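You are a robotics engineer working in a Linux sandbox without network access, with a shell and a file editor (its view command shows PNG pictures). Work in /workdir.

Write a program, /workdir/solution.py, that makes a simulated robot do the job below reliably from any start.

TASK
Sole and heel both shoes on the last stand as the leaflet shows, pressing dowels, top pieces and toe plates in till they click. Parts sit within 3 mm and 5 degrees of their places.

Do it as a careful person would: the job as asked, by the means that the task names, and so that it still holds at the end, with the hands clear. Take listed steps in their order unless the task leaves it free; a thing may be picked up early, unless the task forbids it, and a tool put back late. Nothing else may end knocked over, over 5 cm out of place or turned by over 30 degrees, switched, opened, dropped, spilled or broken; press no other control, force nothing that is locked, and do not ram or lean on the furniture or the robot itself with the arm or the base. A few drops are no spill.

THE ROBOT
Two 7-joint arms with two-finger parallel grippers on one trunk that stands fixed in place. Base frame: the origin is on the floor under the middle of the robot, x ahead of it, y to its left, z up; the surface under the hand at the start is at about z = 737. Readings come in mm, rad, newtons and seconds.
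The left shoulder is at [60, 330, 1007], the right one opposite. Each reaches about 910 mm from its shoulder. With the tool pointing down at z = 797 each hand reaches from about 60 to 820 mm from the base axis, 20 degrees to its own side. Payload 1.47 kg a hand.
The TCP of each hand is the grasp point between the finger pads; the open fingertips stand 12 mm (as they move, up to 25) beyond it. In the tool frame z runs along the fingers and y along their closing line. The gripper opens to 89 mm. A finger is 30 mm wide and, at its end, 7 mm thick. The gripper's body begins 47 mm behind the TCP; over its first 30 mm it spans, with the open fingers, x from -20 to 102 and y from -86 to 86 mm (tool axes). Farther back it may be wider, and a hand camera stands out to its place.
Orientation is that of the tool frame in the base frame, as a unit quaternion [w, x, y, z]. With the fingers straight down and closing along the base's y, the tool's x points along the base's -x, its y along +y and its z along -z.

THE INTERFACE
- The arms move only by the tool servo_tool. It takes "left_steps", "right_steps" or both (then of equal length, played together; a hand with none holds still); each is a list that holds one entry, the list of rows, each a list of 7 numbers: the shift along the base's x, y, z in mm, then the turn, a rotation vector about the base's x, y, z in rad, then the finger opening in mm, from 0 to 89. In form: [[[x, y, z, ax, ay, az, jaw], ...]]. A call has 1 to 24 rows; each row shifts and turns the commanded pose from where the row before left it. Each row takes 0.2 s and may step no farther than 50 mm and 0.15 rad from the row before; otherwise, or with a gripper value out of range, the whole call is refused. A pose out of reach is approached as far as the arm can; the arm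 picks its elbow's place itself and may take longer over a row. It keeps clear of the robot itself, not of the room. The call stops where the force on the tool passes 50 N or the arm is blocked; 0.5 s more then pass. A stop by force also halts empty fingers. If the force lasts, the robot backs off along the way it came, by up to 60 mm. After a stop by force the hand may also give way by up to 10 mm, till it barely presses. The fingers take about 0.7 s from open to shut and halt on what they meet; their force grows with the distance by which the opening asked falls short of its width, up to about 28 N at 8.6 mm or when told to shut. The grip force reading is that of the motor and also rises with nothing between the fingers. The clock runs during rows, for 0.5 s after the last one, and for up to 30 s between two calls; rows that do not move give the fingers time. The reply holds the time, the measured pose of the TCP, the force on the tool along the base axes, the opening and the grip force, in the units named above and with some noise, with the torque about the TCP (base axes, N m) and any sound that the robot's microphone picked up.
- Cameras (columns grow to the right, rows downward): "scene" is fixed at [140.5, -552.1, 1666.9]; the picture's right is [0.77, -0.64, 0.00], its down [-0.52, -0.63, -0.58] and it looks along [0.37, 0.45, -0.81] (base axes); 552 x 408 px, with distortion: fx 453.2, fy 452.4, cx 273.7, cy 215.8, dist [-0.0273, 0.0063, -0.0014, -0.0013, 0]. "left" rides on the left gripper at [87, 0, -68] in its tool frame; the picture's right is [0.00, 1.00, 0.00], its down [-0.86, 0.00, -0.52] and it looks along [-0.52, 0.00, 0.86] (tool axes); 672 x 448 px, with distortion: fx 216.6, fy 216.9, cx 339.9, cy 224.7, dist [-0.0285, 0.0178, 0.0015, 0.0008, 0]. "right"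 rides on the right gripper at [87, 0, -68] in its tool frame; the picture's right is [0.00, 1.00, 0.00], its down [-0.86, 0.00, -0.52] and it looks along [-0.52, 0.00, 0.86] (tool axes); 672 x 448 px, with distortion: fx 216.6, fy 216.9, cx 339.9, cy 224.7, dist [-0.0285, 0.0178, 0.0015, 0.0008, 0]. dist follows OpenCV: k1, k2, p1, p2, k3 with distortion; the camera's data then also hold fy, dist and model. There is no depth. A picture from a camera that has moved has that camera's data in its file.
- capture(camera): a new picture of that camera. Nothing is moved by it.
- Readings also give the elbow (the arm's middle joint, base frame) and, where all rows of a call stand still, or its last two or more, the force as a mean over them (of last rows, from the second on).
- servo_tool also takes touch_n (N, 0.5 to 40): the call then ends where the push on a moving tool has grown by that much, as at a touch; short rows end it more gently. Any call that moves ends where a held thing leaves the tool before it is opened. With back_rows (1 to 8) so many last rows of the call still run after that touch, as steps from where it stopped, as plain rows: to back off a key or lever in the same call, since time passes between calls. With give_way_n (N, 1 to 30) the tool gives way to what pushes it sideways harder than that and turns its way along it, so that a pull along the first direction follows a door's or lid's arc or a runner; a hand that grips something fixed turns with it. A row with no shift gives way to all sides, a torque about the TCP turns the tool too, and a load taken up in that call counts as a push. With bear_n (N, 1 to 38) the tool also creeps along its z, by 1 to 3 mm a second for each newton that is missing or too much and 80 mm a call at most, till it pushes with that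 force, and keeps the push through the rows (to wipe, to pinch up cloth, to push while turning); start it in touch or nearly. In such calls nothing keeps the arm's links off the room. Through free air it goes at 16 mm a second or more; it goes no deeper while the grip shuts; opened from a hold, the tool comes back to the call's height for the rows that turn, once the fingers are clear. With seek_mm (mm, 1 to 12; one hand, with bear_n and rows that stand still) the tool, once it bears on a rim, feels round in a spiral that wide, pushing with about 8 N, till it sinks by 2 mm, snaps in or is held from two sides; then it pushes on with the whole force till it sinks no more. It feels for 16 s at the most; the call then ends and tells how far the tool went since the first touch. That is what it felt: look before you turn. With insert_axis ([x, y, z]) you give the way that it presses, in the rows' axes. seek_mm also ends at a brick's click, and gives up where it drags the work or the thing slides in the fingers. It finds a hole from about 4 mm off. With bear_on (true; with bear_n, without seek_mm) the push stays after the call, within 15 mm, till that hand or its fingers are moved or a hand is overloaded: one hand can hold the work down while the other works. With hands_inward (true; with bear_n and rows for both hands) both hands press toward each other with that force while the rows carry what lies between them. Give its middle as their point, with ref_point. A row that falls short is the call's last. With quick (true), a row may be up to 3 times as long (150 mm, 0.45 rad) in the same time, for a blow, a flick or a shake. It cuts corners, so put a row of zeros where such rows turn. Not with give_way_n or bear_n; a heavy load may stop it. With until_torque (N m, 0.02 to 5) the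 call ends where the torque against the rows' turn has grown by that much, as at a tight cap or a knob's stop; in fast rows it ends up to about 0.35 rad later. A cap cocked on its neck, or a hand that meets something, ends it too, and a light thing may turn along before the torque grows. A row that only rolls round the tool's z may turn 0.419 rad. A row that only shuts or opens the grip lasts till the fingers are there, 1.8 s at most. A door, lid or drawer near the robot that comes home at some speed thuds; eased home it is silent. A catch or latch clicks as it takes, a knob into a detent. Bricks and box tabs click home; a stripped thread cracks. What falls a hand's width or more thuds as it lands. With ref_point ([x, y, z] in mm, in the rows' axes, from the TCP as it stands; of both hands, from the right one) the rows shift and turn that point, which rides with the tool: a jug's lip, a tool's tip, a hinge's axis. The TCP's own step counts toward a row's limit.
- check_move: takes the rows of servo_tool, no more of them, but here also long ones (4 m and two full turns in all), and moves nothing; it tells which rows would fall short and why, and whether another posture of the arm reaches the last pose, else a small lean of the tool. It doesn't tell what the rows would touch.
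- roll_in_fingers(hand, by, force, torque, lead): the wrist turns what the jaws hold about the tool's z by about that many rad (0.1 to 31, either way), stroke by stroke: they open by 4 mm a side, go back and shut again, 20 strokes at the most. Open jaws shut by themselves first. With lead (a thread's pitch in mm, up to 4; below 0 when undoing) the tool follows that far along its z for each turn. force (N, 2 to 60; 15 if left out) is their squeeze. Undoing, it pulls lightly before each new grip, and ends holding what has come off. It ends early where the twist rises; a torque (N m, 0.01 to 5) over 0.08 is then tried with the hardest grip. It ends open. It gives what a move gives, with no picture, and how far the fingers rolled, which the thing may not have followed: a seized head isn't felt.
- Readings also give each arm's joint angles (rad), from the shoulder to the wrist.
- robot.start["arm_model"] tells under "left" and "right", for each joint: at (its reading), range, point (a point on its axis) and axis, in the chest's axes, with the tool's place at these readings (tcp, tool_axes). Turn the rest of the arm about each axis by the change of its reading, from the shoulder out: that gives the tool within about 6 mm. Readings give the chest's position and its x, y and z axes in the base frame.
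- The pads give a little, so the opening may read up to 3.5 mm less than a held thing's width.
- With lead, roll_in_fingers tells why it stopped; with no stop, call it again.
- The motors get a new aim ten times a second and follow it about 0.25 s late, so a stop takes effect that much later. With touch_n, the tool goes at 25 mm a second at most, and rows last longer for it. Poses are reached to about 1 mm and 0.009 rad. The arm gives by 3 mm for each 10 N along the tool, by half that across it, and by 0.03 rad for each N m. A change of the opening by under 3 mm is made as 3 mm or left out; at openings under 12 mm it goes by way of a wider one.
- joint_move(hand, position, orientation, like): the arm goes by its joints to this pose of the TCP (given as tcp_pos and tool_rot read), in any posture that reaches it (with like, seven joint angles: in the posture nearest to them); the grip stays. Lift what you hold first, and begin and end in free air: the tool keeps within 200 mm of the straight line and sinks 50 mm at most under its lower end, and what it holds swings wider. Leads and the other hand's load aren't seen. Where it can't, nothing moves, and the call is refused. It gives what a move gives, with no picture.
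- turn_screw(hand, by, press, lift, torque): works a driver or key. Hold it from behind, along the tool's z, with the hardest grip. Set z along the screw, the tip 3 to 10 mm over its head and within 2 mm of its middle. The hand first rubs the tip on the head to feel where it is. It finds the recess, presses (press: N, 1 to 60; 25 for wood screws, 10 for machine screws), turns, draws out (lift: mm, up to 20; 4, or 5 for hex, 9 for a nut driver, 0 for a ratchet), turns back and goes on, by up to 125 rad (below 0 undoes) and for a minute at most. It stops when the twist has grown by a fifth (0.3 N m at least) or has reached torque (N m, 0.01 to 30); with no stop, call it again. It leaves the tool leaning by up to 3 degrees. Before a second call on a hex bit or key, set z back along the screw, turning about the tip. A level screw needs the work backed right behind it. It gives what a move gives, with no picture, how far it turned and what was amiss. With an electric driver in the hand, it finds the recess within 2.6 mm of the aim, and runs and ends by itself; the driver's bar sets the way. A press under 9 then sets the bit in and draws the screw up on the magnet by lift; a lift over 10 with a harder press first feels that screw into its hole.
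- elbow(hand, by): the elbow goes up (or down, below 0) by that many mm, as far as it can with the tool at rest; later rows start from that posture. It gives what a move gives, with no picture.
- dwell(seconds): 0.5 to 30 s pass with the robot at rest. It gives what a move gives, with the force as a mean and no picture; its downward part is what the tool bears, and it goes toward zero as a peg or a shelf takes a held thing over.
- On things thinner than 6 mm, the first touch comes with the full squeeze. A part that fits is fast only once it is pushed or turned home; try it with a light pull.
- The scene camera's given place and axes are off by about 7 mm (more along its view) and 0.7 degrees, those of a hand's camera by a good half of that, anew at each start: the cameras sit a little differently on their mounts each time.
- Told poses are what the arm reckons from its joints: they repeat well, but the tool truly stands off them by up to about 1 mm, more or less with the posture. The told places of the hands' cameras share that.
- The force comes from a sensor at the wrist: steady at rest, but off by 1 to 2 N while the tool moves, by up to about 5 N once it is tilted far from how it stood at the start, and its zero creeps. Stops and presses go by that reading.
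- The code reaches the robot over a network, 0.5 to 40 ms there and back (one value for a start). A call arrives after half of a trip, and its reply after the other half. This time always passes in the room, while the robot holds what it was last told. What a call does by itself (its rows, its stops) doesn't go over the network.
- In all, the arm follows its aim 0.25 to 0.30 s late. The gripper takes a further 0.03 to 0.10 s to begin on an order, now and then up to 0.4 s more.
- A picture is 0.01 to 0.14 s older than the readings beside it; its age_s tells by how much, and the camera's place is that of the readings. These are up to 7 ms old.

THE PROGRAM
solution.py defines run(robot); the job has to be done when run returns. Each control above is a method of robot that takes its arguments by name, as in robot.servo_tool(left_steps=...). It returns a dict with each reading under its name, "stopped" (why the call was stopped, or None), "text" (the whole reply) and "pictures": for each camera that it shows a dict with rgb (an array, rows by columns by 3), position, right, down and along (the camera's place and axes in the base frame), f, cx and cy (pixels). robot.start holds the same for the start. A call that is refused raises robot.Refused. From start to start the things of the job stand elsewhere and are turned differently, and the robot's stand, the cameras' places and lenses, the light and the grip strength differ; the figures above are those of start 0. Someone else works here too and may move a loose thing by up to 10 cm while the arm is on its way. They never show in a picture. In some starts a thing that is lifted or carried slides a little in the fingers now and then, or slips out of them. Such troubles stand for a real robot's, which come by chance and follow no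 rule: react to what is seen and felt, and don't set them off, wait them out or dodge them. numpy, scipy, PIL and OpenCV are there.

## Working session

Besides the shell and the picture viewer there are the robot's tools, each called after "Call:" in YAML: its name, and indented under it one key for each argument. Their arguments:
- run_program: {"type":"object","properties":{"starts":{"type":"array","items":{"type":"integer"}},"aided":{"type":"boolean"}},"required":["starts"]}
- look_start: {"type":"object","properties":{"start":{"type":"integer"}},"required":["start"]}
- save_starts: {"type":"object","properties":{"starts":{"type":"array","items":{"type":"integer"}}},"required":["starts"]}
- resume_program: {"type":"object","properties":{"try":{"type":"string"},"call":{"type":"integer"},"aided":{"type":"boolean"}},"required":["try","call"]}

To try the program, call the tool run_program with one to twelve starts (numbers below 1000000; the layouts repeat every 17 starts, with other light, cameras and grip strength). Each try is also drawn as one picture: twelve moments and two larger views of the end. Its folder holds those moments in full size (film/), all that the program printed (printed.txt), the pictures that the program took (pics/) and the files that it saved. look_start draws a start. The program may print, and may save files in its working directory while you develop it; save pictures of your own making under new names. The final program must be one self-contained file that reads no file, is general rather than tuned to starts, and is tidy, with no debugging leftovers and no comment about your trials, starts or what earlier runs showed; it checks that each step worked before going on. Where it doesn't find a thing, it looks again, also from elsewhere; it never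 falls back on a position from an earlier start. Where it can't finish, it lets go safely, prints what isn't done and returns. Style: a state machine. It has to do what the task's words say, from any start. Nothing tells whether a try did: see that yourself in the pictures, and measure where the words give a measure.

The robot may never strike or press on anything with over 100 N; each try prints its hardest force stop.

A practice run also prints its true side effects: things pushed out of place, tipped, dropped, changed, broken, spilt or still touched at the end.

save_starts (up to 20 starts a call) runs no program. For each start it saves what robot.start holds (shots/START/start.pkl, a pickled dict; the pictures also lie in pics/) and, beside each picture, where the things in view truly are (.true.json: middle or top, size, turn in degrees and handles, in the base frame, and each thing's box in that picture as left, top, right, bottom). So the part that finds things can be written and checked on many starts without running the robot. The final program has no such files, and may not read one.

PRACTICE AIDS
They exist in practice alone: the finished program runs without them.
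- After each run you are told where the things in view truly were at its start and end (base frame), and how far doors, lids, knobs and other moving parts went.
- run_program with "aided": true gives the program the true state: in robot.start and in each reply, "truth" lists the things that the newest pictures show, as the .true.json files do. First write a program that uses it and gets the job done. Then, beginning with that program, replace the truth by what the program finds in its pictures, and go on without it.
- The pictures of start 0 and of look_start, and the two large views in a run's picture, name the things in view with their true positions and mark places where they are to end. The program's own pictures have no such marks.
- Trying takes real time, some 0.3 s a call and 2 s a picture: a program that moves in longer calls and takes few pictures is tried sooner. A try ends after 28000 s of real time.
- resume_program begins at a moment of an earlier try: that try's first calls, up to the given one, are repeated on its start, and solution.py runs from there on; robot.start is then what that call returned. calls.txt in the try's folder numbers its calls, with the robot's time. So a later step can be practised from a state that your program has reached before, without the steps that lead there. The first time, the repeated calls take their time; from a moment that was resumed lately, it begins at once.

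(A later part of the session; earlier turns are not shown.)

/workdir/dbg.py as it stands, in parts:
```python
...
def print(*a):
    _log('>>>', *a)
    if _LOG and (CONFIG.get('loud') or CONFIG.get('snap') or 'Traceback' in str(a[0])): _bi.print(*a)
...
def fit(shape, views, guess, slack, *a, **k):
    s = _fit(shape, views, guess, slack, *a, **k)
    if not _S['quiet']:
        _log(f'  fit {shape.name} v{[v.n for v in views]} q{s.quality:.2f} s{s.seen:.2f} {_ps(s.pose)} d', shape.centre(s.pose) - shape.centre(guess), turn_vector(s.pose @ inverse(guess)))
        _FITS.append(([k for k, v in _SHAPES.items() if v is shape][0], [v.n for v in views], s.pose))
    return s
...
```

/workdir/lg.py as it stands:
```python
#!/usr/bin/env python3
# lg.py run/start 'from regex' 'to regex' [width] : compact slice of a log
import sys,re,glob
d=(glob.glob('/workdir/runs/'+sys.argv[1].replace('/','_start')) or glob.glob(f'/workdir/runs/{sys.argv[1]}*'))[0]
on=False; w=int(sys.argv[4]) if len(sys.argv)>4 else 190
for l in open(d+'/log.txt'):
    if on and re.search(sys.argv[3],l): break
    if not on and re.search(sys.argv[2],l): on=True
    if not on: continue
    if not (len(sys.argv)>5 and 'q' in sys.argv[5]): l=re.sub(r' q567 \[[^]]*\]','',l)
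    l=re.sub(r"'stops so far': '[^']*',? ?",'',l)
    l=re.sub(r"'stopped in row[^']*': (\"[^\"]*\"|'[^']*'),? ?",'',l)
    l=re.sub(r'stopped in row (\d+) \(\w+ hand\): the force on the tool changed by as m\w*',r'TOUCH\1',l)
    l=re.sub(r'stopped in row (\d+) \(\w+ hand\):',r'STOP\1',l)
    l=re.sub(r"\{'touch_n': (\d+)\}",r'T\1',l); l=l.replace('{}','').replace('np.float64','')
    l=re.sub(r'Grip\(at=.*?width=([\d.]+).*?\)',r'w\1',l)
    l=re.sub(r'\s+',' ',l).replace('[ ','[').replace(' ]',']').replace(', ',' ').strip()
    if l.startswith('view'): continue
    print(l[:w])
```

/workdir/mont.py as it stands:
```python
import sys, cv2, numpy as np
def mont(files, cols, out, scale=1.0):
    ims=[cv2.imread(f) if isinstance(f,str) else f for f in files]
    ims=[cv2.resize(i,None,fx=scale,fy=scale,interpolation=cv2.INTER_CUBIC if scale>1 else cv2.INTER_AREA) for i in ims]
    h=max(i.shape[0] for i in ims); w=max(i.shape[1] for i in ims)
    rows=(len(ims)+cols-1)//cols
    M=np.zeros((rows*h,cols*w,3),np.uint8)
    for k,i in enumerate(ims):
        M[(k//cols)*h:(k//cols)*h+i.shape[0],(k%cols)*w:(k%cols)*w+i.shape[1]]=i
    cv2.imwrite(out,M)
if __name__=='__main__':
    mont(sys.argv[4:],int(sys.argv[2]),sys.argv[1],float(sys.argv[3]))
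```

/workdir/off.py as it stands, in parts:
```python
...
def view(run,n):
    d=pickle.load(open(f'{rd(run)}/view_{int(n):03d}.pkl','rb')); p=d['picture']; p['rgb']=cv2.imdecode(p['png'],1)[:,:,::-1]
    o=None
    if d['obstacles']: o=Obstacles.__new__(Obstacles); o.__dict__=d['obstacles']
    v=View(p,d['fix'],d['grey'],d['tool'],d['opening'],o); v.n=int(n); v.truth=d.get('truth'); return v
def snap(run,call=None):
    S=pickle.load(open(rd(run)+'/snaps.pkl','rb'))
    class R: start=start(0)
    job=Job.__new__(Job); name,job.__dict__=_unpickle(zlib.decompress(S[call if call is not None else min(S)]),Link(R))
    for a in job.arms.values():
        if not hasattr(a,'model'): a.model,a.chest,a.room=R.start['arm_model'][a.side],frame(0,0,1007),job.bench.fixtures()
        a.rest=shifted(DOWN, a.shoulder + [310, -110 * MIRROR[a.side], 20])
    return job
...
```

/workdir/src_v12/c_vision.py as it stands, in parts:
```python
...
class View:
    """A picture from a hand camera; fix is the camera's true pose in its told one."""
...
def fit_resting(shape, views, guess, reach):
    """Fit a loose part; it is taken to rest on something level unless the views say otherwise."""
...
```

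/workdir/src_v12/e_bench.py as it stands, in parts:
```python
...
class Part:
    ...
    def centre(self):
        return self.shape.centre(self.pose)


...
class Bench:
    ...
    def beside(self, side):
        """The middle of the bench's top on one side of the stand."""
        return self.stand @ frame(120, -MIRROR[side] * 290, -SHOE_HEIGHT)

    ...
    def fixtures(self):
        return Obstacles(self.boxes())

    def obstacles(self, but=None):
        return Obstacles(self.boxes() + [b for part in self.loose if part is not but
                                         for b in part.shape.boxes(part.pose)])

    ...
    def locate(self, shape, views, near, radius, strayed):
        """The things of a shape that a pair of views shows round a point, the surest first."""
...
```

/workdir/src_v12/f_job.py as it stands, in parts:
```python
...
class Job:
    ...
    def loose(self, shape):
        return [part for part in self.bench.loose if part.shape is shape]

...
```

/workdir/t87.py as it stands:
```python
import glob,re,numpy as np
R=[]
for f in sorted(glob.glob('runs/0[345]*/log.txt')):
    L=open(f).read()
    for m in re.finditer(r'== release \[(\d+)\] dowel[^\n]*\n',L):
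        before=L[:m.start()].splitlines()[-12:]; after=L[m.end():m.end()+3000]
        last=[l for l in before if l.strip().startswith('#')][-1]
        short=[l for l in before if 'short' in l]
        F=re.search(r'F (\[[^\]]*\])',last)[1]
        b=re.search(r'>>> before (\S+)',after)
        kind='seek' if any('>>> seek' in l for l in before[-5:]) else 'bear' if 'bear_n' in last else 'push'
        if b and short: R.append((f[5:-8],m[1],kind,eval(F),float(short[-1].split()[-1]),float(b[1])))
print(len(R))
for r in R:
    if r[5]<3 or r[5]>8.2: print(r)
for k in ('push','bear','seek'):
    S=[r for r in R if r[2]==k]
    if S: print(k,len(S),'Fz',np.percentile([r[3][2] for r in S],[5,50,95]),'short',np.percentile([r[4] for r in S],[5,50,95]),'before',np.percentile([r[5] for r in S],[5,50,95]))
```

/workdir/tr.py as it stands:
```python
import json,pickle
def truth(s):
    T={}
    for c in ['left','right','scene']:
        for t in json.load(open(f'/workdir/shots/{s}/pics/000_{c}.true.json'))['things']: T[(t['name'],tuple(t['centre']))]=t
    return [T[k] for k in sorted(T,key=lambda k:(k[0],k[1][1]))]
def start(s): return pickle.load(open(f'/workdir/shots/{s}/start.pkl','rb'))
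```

```bash
cd /workdir && for r in 038_start7 051_start56; do echo "### $r"; awk '/== align \[7\]/{p=1} /== recover|== next_step/{p=0} p' runs/$r/log.txt | sed 's/q567[^E]*E[^ ]*//; s/  */ /g' | cut -c1-190 | head -64; done
```

```text
### 038_start7
== align [7] dowel left call 490 real 3611
 view 100 left
 fit shoes v[100] q0.14 s0.59 [353.42 69.05 860.8 ] yaw 2.6 tilt 0.1 d [-0.23 0.05 0.2 ] [ 0.02 -0.08 0.07]
== insert [7] dowel left call 491 real 3612
 #492 t1240 l 5 [ -0.54 0.24 -13.2 ] j0 {'touch_n': 6} -> [406.0, 84.3, 898.1] F [0.6, 0.1, -0.6] o 8.1 g 28.3 
 #493 t1241 l 3 [-0.3 0.12 0.06] j0 {'touch_n': 6} -> [405.7, 83.6, 897.9] F [0.7, -0.2, -0.3] o 8.1 g 27.9 
 #494 t1242 l 3 [-0.12 0.54 0.18] j0 {'touch_n': 6} -> [405.7, 84.8, 898.2] F [0.2, 0.0, -0.4] o 8.1 g 27.8 
 #495 t1244 l 8 [ 0. 0. -7.5] j0 {'touch_n': 4} -> [406.0, 84.5, 895.5] F [0.4, 0.0, -0.1] o 8.1 g 28.3 stopped in row 7 (left hand): the force on the tool changed by as much {'stopped in ro
 #496 t1245 l 8 [ -0.5 -0. -15.79] j0 {'touch_n': 8} -> [406.2, 84.2, 895.5] F [0.0, -0.2, -0.6] o 8.1 g 27.9 stopped in row 4 (left hand): the force on the tool changed by as much {'stopped
 #497 t1247 l 8 [ -0.7 0.3 -15.79] j0 {'touch_n': 8} -> [406.2, 84.6, 895.3] F [0.2, -0.2, -0.3] o 8.1 g 27.3 stopped in row 4 (left hand): the force on the tool changed by as much {'stopped
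>>> seek 12.6
 #498 t1264 l 3 [0. 0. 0.] j0 {'bear_n': 10, 'seek_mm': 5} -> [411.1, 87.6, 888.7] F [0.3, -0.3, 8.9] o 8.1 g 27.5 {'the left tool went since the first touch': [4.7, 2.9, -6.2]}
 #499 t1266 l 10 [0. 0. 0.] j0 {'bear_n': 1, 'give_way_n': 1} -> [410.8, 88.6, 889.3] F [-0.6, -0.1, 3.0] o 7.5 g 27.8 
>>> short dowel 6.6
== release [7] dowel left call 499 real 3637
 #500 t1268 l 4 [0. 0. 0.] j21 -> [410.8, 88.7, 888.9] F [0.4, 0.1, -0.3] o 20.4 g 0.0 
 #501 t1270 l 4 [ 0.21 -0.14 25. ] j21 -> [411.7, 88.6, 913.0] F [0.3, -0.2, -0.6] o 20.4 g 0.1 
== press [7] dowel left call 501 real 3643
 #502 t1272 l 3 [ 0. 0. 13.21] j21 -> [411.6, 88.6, 926.6] F [0.2, -0.3, -0.7] o 20.4 g 0.1 
 #503 t1274 l 10 [-28. -18.13 3.61] j0 -> [383.2, 70.4, 930.5] F [0.5, 0.1, -0.3] o 0.0 g 22.8 
 #504 t1276 l 5 [ 0. 0. -4.] j0 -> [383.7, 70.2, 926.6] F [0.6, -0.5, 0.0] o 0.0 g 23.3 
 #505 t1278 l 11 [ -0.08 0.21 -20.32] j0 {'touch_n': 4} -> [383.7, 70.4, 906.2] F [0.5, 0.3, -0.2] o 0.0 g 22.6 
>>> before -6.0
 #506 t1280 l 3 [ 0. 0. 14.] j0 -> [383.5, 70.7, 920.4] F [0.6, 0.0, -0.3] o 0.0 g 22.6 
>>> Setback: the dowel does not go home
== align [7] dowel left call 521 real 3814
 view 105 left
 fit shoes v[105] q0.18 s0.59 [353.3 68.87 860.57] yaw 2.7 tilt 0.2 d [-0.36 -0.03 0.12] [ 0.02 -0.16 0.13]
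== insert [7] dowel left call 522 real 3814
 #523 t1337 l 5 [ -0.25 -0.1 -13.3 ] j0 {'touch_n': 6} -> [404.6, 83.5, 898.6] F [0.4, -0.1, -0.6] o 8.1 g 27.6 
 #524 t1339 l 8 [ 0. 0. -7.5] j0 {'touch_n': 4} -> [404.8, 83.8, 893.3] F [0.1, -0.4, -0.9] o 8.1 g 27.6 stopped in row 8 (left hand): the force on the tool changed by as much {'stopped in r
 #525 t1340 l 7 [ -0.42 -0.06 -13.26] j0 {'touch_n': 8} -> [404.4, 83.7, 890.6] F [0.5, 0.4, -5.7] o 8.1 g 27.9 stopped in row 4 (left hand): the force on the tool changed by as much {'stopp
 #526 t1342 l 6 [ -0.02 0.04 -10.56] j0 {'touch_n': 8} -> [404.8, 83.2, 889.3] F [0.8, -0.2, -1.7] o 8.1 g 28.2 stopped in row 5 (left hand): the force on the tool changed by as much {'stopp
>>> short dowel 6.3
== release [7] dowel left call 526 real 3820
 #527 t1344 l 4 [0. 0. 0.] j21 -> [403.9, 83.8, 889.5] F [0.3, -0.5, -0.5] o 20.8 g 0.0 
 #528 t1345 l 4 [ 0. 0. 24.3] j21 -> [404.0, 83.8, 913.7] F [0.0, 0.0, -0.7] o 20.8 g 0.0 
== press [7] dowel left call 528 real 3825
 #529 t1347 l 3 [ 0. 0. 12.51] j21 -> [403.8, 83.7, 926.6] F [0.2, -0.1, -0.5] o 20.8 g 0.0 
 #530 t1350 l 10 [-20.2 -13.23 3.61] j0 -> [384.0, 70.5, 930.1] F [0.3, 0.0, -0.2] o 0.0 g 22.5 
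 #531 t1351 l 5 [ 0. 0. -4.] j0 -> [384.2, 70.0, 926.1] F [0.2, -0.4, -0.4] o 0.0 g 22.3 
 #532 t1353 l 10 [ -0.48 0.37 -19.92] j0 {'touch_n': 4} -> [384.7, 69.7, 918.8] F [0.5, -0.3, 0.1] o 0.0 g 22.9 stopped in row 7 (left hand): the force on the tool changed by as much {'stopp
>>> before 6.6
 #533 t1356 l 10 [0. 0. 0.] j0 {'bear_n': 14, 'give_way_n': 1} -> [386.2, 69.1, 918.0] F [0.4, 0.6, 13.5] o 0.0 g 21.7 
 #534 t1358 l 10 [0. 0. 0.] j0 {'bear_n': 26, 'give_way_n': 1} -> [386.3, 69.3, 917.5] F [-0.7, 0.4, 24.9] o 0.0 g 21.8 
 #535 t1360 l 10 [0. 0. 0.] j0 {'bear_n': 38, 'give_way_n': 1} -> [384.8, 70.5, 911.8] F [-0.1, 0.0, 1.6] o 0.0 g 22.3 stopped in row 7 (left hand): the force on the tool passed its limit a 
>>> pressed 1 38 -0.4
 #536 t1361 l 2 [ 7.42 -5.93 40.6 ] j0 -> [392.3, 64.4, 952.5] F [0.3, -0.1, -0.3] o 0.0 g 22.7 {'stops so far': '1, the hardest at 50 N'}
### 051_start56
== align [7] dowel left call 229 real 475
 view 42 left
 fit shoes v[42] q0.90 s0.59 [456.07 41. 866.46] yaw -0.3 tilt 0.0 d [ 0.52 -0.22 0.97] [ 0.03 0.02 -0.11]
== insert [7] dowel left call 230 real 476
 #231 t451 l 5 [ -0.3 0.4 -12.98] j0 {'touch_n': 6} -> [486.4, 40.7, 917.9] F [0.4, 0.1, 0.0] o 8.1 g 27.9 {'stops so far': '1, the hardest at 61 N'}
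 #232 t452 l 3 [-0.33 0.14 0.12] j0 {'touch_n': 6} -> [486.6, 40.6, 918.4] F [0.4, 0.2, -0.1] o 8.1 g 28.0 {'stops so far': '1, the hardest at 61 N'}
 #233 t453 l 3 [-0.45 0.2 -0.18] j0 {'touch_n': 6} -> [486.3, 40.8, 918.5] F [0.6, 0.2, -0.1] o 8.1 g 27.8 {'stops so far': '1, the hardest at 61 N'}
 #234 t454 l 3 [-0.27 0.08 -0.24] j0 {'touch_n': 6} -> [485.5, 41.1, 917.9] F [0.3, 0.1, 0.1] o 8.1 g 28.3 {'stops so far': '1, the hardest at 61 N'}
 #235 t457 l 8 [ 0. 0. -7.5] j0 {'touch_n': 4} -> [485.5, 41.5, 911.5] F [-0.5, 0.7, 1.3] o 8.1 g 27.8 {'stops so far': '1, the hardest at 61 N'}
 #236 t458 l 7 [ -1.65 1.12 -11. ] j0 {'touch_n': 8} -> [485.4, 41.4, 909.7] F [0.4, 0.2, 1.0] o 8.1 g 27.6 stopped in row 6 (left hand): the force on the tool changed by as much {'stops so 
>>> short dowel 7.1
== release [7] dowel left call 236 real 484
 #237 t460 l 5 [0. 0. 0.] j21 -> [485.2, 41.7, 909.3] F [0.6, 0.3, 0.0] o 20.8 g 0.1 {'stops so far': '1, the hardest at 61 N'}
 #238 t462 l 5 [ 0. 0. 32.] j21 -> [485.0, 42.0, 941.7] F [0.4, -0.1, -0.2] o 20.8 g 0.1 {'stops so far': '1, the hardest at 61 N'}
== press [7] dowel left call 238 real 486
 #239 t463 l 5 [ 1.09 -1.19 -9.79] j0 -> [486.3, 40.4, 931.8] F [0.2, 0.1, -0.2] o 0.0 g 22.5 {'stops so far': '1, the hardest at 61 N'}
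 #240 t466 l 10 [ -0.17 0.33 -19.91] j0 {'touch_n': 4} -> [486.3, 40.3, 911.4] F [0.5, 0.3, 0.0] o 0.0 g 22.4 {'stops so far': '1, the hardest at 61 N'}
>>> before -6.5
 #241 t467 l 3 [ 0. 0. 14.] j0 -> [486.2, 40.5, 926.0] F [0.7, 0.2, -0.2] o 0.0 g 22.6 {'stops so far': '1, the hardest at 61 N'}
>>> Setback: the dowel does not go home
== align [7] dowel left call 270 real 630
 view 50 left
 fit shoes v[50] q0.89 s0.86 [455.59 41.13 867.22] yaw -0.4 tilt 0.6 d [ 0.07 -0.13 1.01] [-0.38 0.43 -0.15]
== insert [7] dowel left call 271 real 631
 #272 t575 l 4 [ -0.42 0.91 -11.66] j0 {'touch_n': 6} -> [486.0, 68.1, 904.4] F [-0.6, -1.1, -1.9] o 7.5 g 27.9 {'stops so far': '1, the hardest at 61 N'}
 #273 t578 l 8 [ 0. 0. -7.5] j0 {'touch_n': 4} -> [486.0, 67.9, 896.5] F [-0.7, -1.0, -1.9] o 7.5 g 28.3 {'stops so far': '1, the hardest at 61 N'}
>>> short dowel 7.1
== release [7] dowel left call 273 real 634
 #274 t579 l 5 [0. 0. 0.] j21 -> [486.0, 67.9, 896.5] F [-0.7, -1.1, -1.9] o 21.3 g 0.0 {'stops so far': '1, the hardest at 61 N'}
 #275 t581 l 4 [ 0. 0. 24.3] j21 -> [486.1, 67.5, 921.2] F [-0.7, -1.1, -2.0] o 21.3 g 0.0 {'stops so far': '1, the hardest at 61 N'}
== press [7] dowel left call 275 real 638
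 #276 t583 l 3 [ 0. 0. 11.26] j21 -> [485.8, 67.8, 933.2] F [-0.8, -1.1, -2.1] o 21.3 g 0.1 {'stops so far': '1, the hardest at 61 N'}
 #277 t588 l 23 [ 0.17 -26.52 3.26] j0 -> [486.0, 41.1, 935.0] F [0.3, 0.3, 0.0] o 0.0 g 20.6 {'stops so far': '1, the hardest at 61 N'}
 #278 t590 l 5 [ 0. 0. -4.] j0 -> [486.2, 41.1, 930.7] F [0.3, 0.6, -0.2] o 0.0 g 21.4 {'stops so far': '1, the hardest at 61 N'}
 #279 t592 l 10 [ -0.18 0.14 -18.59] j0 {'touch_n': 4} -> [486.1, 41.5, 911.6] F [0.3, 0.3, -0.4] o 0.0 g 20.6 {'stops so far': '1, the hardest at 61 N'}
>>> before -6.9
 #280 t593 l 3 [ 0. 0. 14.] j0 -> [486.5, 41.2, 926.0] F [0.5, 0.3, -0.5] o 0.0 g 21.0 {'stops so far': '1, the hardest at 61 N'}
>>> Setback: the dowel does not go home
```

```bash
cd /workdir && cat > solution.py <<'E'
import numpy as np
def run(robot):
    def show(r): print({k[6:]:v for k,v in r.items() if k[6:] in ('tcp_pos','contact_force','mean force','ft_torque','opening') and k.startswith('right')}, r.get('stopped'))
    show(robot.servo_tool(right_steps=[[[0]*7]*3]))
    show(robot.servo_tool(right_steps=[[[0.2,0.1,0.6,0,0,0,0]]*2+[[0]*7]*3]))
    show(robot.servo_tool(right_steps=[[[0]*6+[s] for s in (12.3,16.7,21,21,21)]]))
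    show(robot.servo_tool(right_steps=[[[0,0,8,0,0,0,21]]*4]))
E
```

```text
(no output)
```

Call:
resume_program:
  try: "058_start95"
  call: 233

```text
start 95: the program ran to its end; ended at 452 s after 4 calls; force stops 0; side effects: none; picture: runs/061_start95/film.png
truly, at the start (base frame, mm): steel shank middle [585.0, -346.0, 755.0], turned 6.0 degrees; cork filler middle [646.0, -276.0, 755.0], turned 6.0 degrees; leather sole middle [625.0, -90.0, 763.0], turned 6.0 degrees; dark heel lift middle [534.0, -200.0, 756.0], turned 6.0 degrees; pale heel lift middle [733.0, -180.0, 756.0], turned 6.0 degrees; dark heel lift middle [634.0, -190.0, 756.0], turned 6.0 degrees; steel shank middle [531.0, 525.0, 755.0], turned 14.0 degrees; cork filler middle [612.0, 480.0, 755.0], turned 14.0 degrees; leather sole middle [656.0, 298.0, 763.0], turned 14.0 degrees; dark heel lift middle [533.0, 371.0, 756.0], turned 14.0 degrees; pale heel lift middle [727.0, 420.0, 756.0], turned 14.0 degrees; dark heel lift middle [630.0, 395.0, 756.0], turned 14.0 degrees; heel dowel middle [677.0, -335.0, 764.0], turned 6.0 degrees; heel dowel middle [722.0, -330.0, 764.0], turned 6.0 degrees; rubber top piece middle [543.0, -287.0, 758.0], turned 6.0 degrees; toe plate middle [633.0, -397.0, 743.0], turned -17.0 degrees
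truly, at the end (base frame, mm): steel shank middle [618.0, 27.0, 864.0], turned 5.0 degrees; cork filler middle [694.0, 33.0, 872.0], turned 5.0 degrees; leather sole middle [625.0, -90.0, 763.0], turned 6.0 degrees; dark heel lift middle [534.0, -200.0, 756.0], turned 6.0 degrees; pale heel lift middle [733.0, -180.0, 756.0], turned 6.0 degrees; dark heel lift middle [634.0, -190.0, 756.0], turned 6.0 degrees; steel shank middle [608.0, 147.0, 865.0], turned 6.0 degrees; cork filler middle [684.0, 153.0, 872.0], turned 5.0 degrees; leather sole middle [656.0, 298.0, 763.0], turned 14.0 degrees; dark heel lift middle [533.0, 371.0, 756.0], turned 14.0 degrees; dark heel lift middle [630.0, 395.0, 756.0], turned 14.0 degrees; heel dowel middle [562.0, 23.0, 878.0], turned 15.0 degrees; heel dowel middle [532.0, 20.0, 866.0], turned 46.0 degrees; rubber top piece middle [543.0, -287.0, 758.0], turned 6.0 degrees; toe plate middle [633.0, -397.0, 743.0], turned -17.0 degrees; rubber top piece middle [511.0, 456.0, 758.0], turned 14.0 degrees
{'tcp_pos': [562.4, 22.1, 902.3], 'contact_force': [0.5, 0.4, 0.4], 'mean force': [0.63, 0.38, 0.41], 'ft_torque': [-0.06, 0.02, 0.0], 'opening': 8.0} None
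{'tcp_pos': [562.4, 22.0, 903.5], 'contact_force': [0.5, 0.0, 0.0], 'mean force': [0.41, 0.08, 0.17], 'ft_torque': [-0.01, 0.06, 0.0], 'opening': 8.0} None
{'tcp_pos': [562.4, 21.9, 903.5], 'contact_force': [0.3, 0.3, 0.0], 'mean force': [0.18, 0.16, 0.11], 'ft_torque': [-0.03, 0.05, 0.01], 'opening': 20.5} None
{'tcp_pos': [562.8, 22.3, 935.2], 'contact_force': [0.2, 0.4, -0.2], 'ft_torque': [-0.05, 0.03, -0.01], 'opening': 20.5} None
```

```bash
cd /workdir && cat >> t87.py <<'E'
A=np.array([[r[4],r[5]] for r in R])
for lo,hi in ((0,4),(4,4.5),(4.5,5),(5,5.5),(5.5,6),(6,6.5),(6.5,7),(7,7.5),(7.5,10)):
    S=A[(A[:,0]>=lo)&(A[:,0]<hi)]
    if len(S): print(lo,hi,len(S),np.percentile(S[:,1],[0,10,50,90,100]).round(1))
E
python3 t87.py | tail -9; cat > cl.py <<'E'
"""views of a clean run, with the calibration of a dev run of the same start"""
from off import *
import json
def loader(job,dev):
    rel={}
    for n in (1,2):
        v=view(dev,n); rel['left' if n==1 else 'right']=inverse(v.told)@v.tool
    def load(f,opening=88.8,obstacles=None):
        side=f.split('_')[-1]; arm=job.arms[side]
        d=json.load(open(f+'.json')); d['rgb']=cv2.imread(f+'.png')[:,:,::-1]
        v=View(d,arm.fix,arm.grey,np.eye(4),opening)
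        v=View(d,arm.fix,arm.grey,v.told@rel[side],opening,obstacles); v.n=f.split('/')[-1]; return v
    return load
E
cat > t88.py <<'E'
from cl import *
job=snap('059/95',187); load=loader(job,'059/95'); P='runs/058_start95/pics/'
part=min(job.loose(DOWEL),key=lambda p:p.centre[1]); obs=job.bench.obstacles(part); say(ps(part.pose))
V=[load(P+n,21.3,obs) for n in ('252_right','254_right')]
for v in V: say('tool',ps(v.tool))
s=fit(DOWEL,V[:1],part.pose,[5,5,2,1,1,8],5); s=fit_resting(DOWEL,V,s.pose,3)
V=[load(P+n,88.8,job.bench.fixtures()) for n in ('064_right','067_right')]
job.bench.locate(DOWEL,V,job.bench.beside('right')[:3,3]+18*UP,330,False)
E
python3 t88.py; ./lg.py 059/95 'approach .5\]' 'insert .5\]' 200 2>/dev/null | head -30
```

```text
seek 24 Fz [0.   0.6  2.77] short [2.615 3.9   6.345] before [4.675 5.65  6.6  ]
0 4 28 [4.1 4.8 5.4 6.2 7.9]
4 4.5 42 [4.1 4.7 5.2 5.9 6.4]
4.5 5 73 [3.1 4.8 5.3 5.9 6.9]
5 5.5 84 [4.6 5.  5.5 6.2 6.8]
5.5 6 66 [5.4 5.7 6.  6.3 7.2]
6 6.5 39 [4.9 5.7 6.2 6.6 6.9]
6.5 7 23 [-6.   5.7  6.3  7.1 10.1]
7 7.5 11 [-6.9 -6.5  6.   7.9  9.4]
[ 676.63 -334.11  765.24] yaw 0.0 tilt 0.0
tool [ 630.61 -390.24  846.88] yaw 0.1 tilt 179.7
tool [ 676.3  -334.72  823.1 ] yaw 0.2 tilt 179.7
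  fit dowel v['252_right'] q0.91 s0.67 [ 676.87 -335.21  764.99] yaw -0.0 tilt 0.5 d [ 0.23 -1.1  -0.25] [ 0.39 -0.35 -0.  ]
  fit dowel v['252_right', '254_right'] q0.92 s0.66 [ 676.42 -334.57  763.35] yaw -0.0 tilt 1.2 d [-0.44  0.64 -1.64] [-0.64 -0.79 -0.01]
  fit dowel v['252_right', '254_right'] q0.90 s0.65 [ 676.23 -334.55  763.44] yaw -0.0 tilt 0.0 d [-0.19  0.02  0.09] [ 0.   -0.02 -0.  ]
  locate dowel v['064_right', '067_right'] 4.2s [ 676.79 -334.32  764.39] yaw 0.0 tilt 0.0
== approach [5] dowel right call 187 real 326
plan right cost 65 w8.0 (False 0 0 0) pick [676.63 -334.11 794.32] yaw 0.0 tilt 180.0 put [562.32 22.31 901.71] yaw 4.9 tilt 180.0
#188 t358 r 23 [97.94 -408.71 -76.58] j21 -> [633.3 -389.7 848.7] F [-0.1 0.2 0.1] o 20.9 g 0.0 E6/22/507
fit dowel v[36] q0.92 s0.67 [676.85 -335.09 765.07] yaw -0.0 tilt 0.2 d [0.22 -0.98 -0.17] [0.14 -0.06 -0.]
#190 t360 r 7 [43.49 54.47 -24.55] j21 -> [676.3 -334.4 825.1] F [0.0 0.0 -0.2] o 20.9 g 0.0 E7/21/545
fit dowel v[36 37] q0.93 s0.65 [676.75 -334.91 764.56] yaw 0.0 tilt 0.4 d [-0.11 0.18 -0.51] [0.3 0.12 0.]
fit dowel v[36 37] q0.93 s0.66 [676.73 -334.97 764.52] yaw 0.0 tilt 0.0 d [-0.02 -0.06 -0.04] [0.02 -0. 0.]
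== grasp [5] dowel right call 191 real 333
#192 t362 r 8 [0.23 -0.25 -31.12] j21 T5 -> [676.1 -335.1 794.0] F [0.1 0.2 0.1] o 20.9 g 0.1 E7/21/542
#193 t364 r 3 [0.38 0.07 -0.24] j21 T5 -> [676.6 -334.6 793.0] F [0.1 -0.2 -0.2] o 20.9 g 0.0 E7/22/541
#194 t365 r 3 [0.08 -0.23 0.36] j21 T5 -> [677.0 -334.9 793.4] F [0.1 0.3 -0.3] o 20.9 g 0.0 E7/22/541
#195 t367 r 5 [0. 0. 0.] j0 -> [676.7 -334.5 793.5] F [0.1 -0.1 -0.1] o 8.0 g 28.2 E7/22/542
#196 t369 r 5 [-0.03 0.48 29.9] j0 -> [676.9 -335.0 823.6] F [0.0 -0.2 -0.3] o 8.0 g 28.1 E7/21/545
== carry [5] dowel right call 196 real 339
#197 t374 r 21 [-114.31 357.4 100.92] j0 -> [562.4 23.6 924.1] F [0.5 -0.1 0.0] o 8.0 g 28.2 E2/5/561
== align [5] dowel right call 197 real 342
fit shoes v[38] q0.94 s0.59 [532.51 20.07 860.61] yaw 4.9 tilt 0.1 d [0.08 0.35 0.89] [0.04 0.05 0.02]
```

```bash
cd /workdir && cat > solution.py <<'E'
import numpy as np
def run(robot):
    def show(r):
        t=[{k:v for k,v in x.items() if k not in ('name','box','handles')} for x in robot.capture(camera='scene').get('truth',[]) if 'dowel' in str(x)]
        print(r['right_tcp_pos'],r.get('right_mean force'),r['right_opening'],r.get('stopped'),t[:1])
    show(robot.start)
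    show(robot.servo_tool(right_steps=[[[0]*7]*10],bear_n=11,give_way_n=1,insert_axis=[0,0,-1]))
    show(robot.servo_tool(right_steps=[[[0]*7]*3],bear_n=10,seek_mm=2,insert_axis=[0,0,-1]))
    show(robot.servo_tool(right_steps=[[[0]*7]*10],bear_n=1,give_way_n=1,insert_axis=[0,0,-1]))
    show(robot.servo_tool(right_steps=[[[0]*6+[s] for s in (12.3,16.7,21,21,21)]]))
E
```

```text
(no output)
```

Call:
resume_program:
  try: "058_start95"
  call: 233
  aided: true

```text
start 95: the program ran to its end; ended at 470 s after 9 calls; force stops 0; side effects: none; picture: runs/062_start95/film.png
truly, at the start (base frame, mm): steel shank middle [585.0, -346.0, 755.0], turned 6.0 degrees; cork filler middle [646.0, -276.0, 755.0], turned 6.0 degrees; leather sole middle [625.0, -90.0, 763.0], turned 6.0 degrees; dark heel lift middle [534.0, -200.0, 756.0], turned 6.0 degrees; pale heel lift middle [733.0, -180.0, 756.0], turned 6.0 degrees; dark heel lift middle [634.0, -190.0, 756.0], turned 6.0 degrees; steel shank middle [531.0, 525.0, 755.0], turned 14.0 degrees; cork filler middle [612.0, 480.0, 755.0], turned 14.0 degrees; leather sole middle [656.0, 298.0, 763.0], turned 14.0 degrees; dark heel lift middle [533.0, 371.0, 756.0], turned 14.0 degrees; pale heel lift middle [727.0, 420.0, 756.0], turned 14.0 degrees; dark heel lift middle [630.0, 395.0, 756.0], turned 14.0 degrees; heel dowel middle [677.0, -335.0, 764.0], turned 6.0 degrees; heel dowel middle [722.0, -330.0, 764.0], turned 6.0 degrees; rubber top piece middle [543.0, -287.0, 758.0], turned 6.0 degrees; toe plate middle [633.0, -397.0, 743.0], turned -17.0 degrees
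truly, at the end (base frame, mm): steel shank middle [618.0, 27.0, 864.0], turned 5.0 degrees; cork filler middle [694.0, 33.0, 872.0], turned 5.0 degrees; leather sole middle [625.0, -90.0, 763.0], turned 6.0 degrees; dark heel lift middle [534.0, -200.0, 756.0], turned 6.0 degrees; pale heel lift middle [733.0, -180.0, 756.0], turned 6.0 degrees; dark heel lift middle [634.0, -190.0, 756.0], turned 6.0 degrees; steel shank middle [608.0, 147.0, 865.0], turned 6.0 degrees; cork filler middle [684.0, 153.0, 872.0], turned 5.0 degrees; leather sole middle [656.0, 298.0, 763.0], turned 14.0 degrees; dark heel lift middle [533.0, 371.0, 756.0], turned 14.0 degrees; heel dowel middle [563.0, 22.0, 872.0], turned 20.0 degrees; heel dowel middle [532.0, 20.0, 866.0], turned 46.0 degrees; rubber top piece middle [543.0, -287.0, 758.0], turned 6.0 degrees; toe plate middle [633.0, -397.0, 743.0], turned -17.0 degrees; rubber top piece middle [511.0, 456.0, 758.0], turned 14.0 degrees; toe plate middle [766.0, 191.0, 743.0], turned -47.0 degrees
[562.4, 22.0, 902.2] [1.43, 0.84, 2.46] 8.0 None [{'centre': [562.0, 22.0, 875.0], 'size': [8.0, 8.0, 40.0], 'yaw': 15.0, 'tilt': 1, 'foot_top_z': [855.0, 895.0]}]
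[563.0, 22.5, 901.8] [-0.78, -0.77, 9.57] 8.0 None [{'centre': [563.0, 23.0, 875.0], 'size': [8.0, 8.0, 40.0], 'yaw': 15.0, 'tilt': 2, 'foot_top_z': [855.0, 895.0]}]
[563.5, 22.1, 897.5] [-0.03, 0.92, 7.98] 7.6 None [{'centre': [563.0, 23.0, 872.0], 'size': [8.0, 8.0, 40.0], 'yaw': 21.0, 'tilt': 3, 'foot_top_z': [852.0, 892.0]}]
[563.2, 22.0, 897.5] [0.77, 1.08, 1.7] 7.6 None [{'centre': [563.0, 22.0, 872.0], 'size': [8.0, 8.0, 40.0], 'yaw': 20.0, 'tilt': 3, 'foot_top_z': [852.0, 892.0]}]
[563.2, 21.8, 897.3] [0.2, 0.2, -0.04] 20.5 None [{'centre': [563.0, 22.0, 872.0], 'size': [8.0, 8.0, 40.0], 'yaw': 20.0, 'tilt': 3, 'foot_top_z': [852.0, 892.0]}]
```

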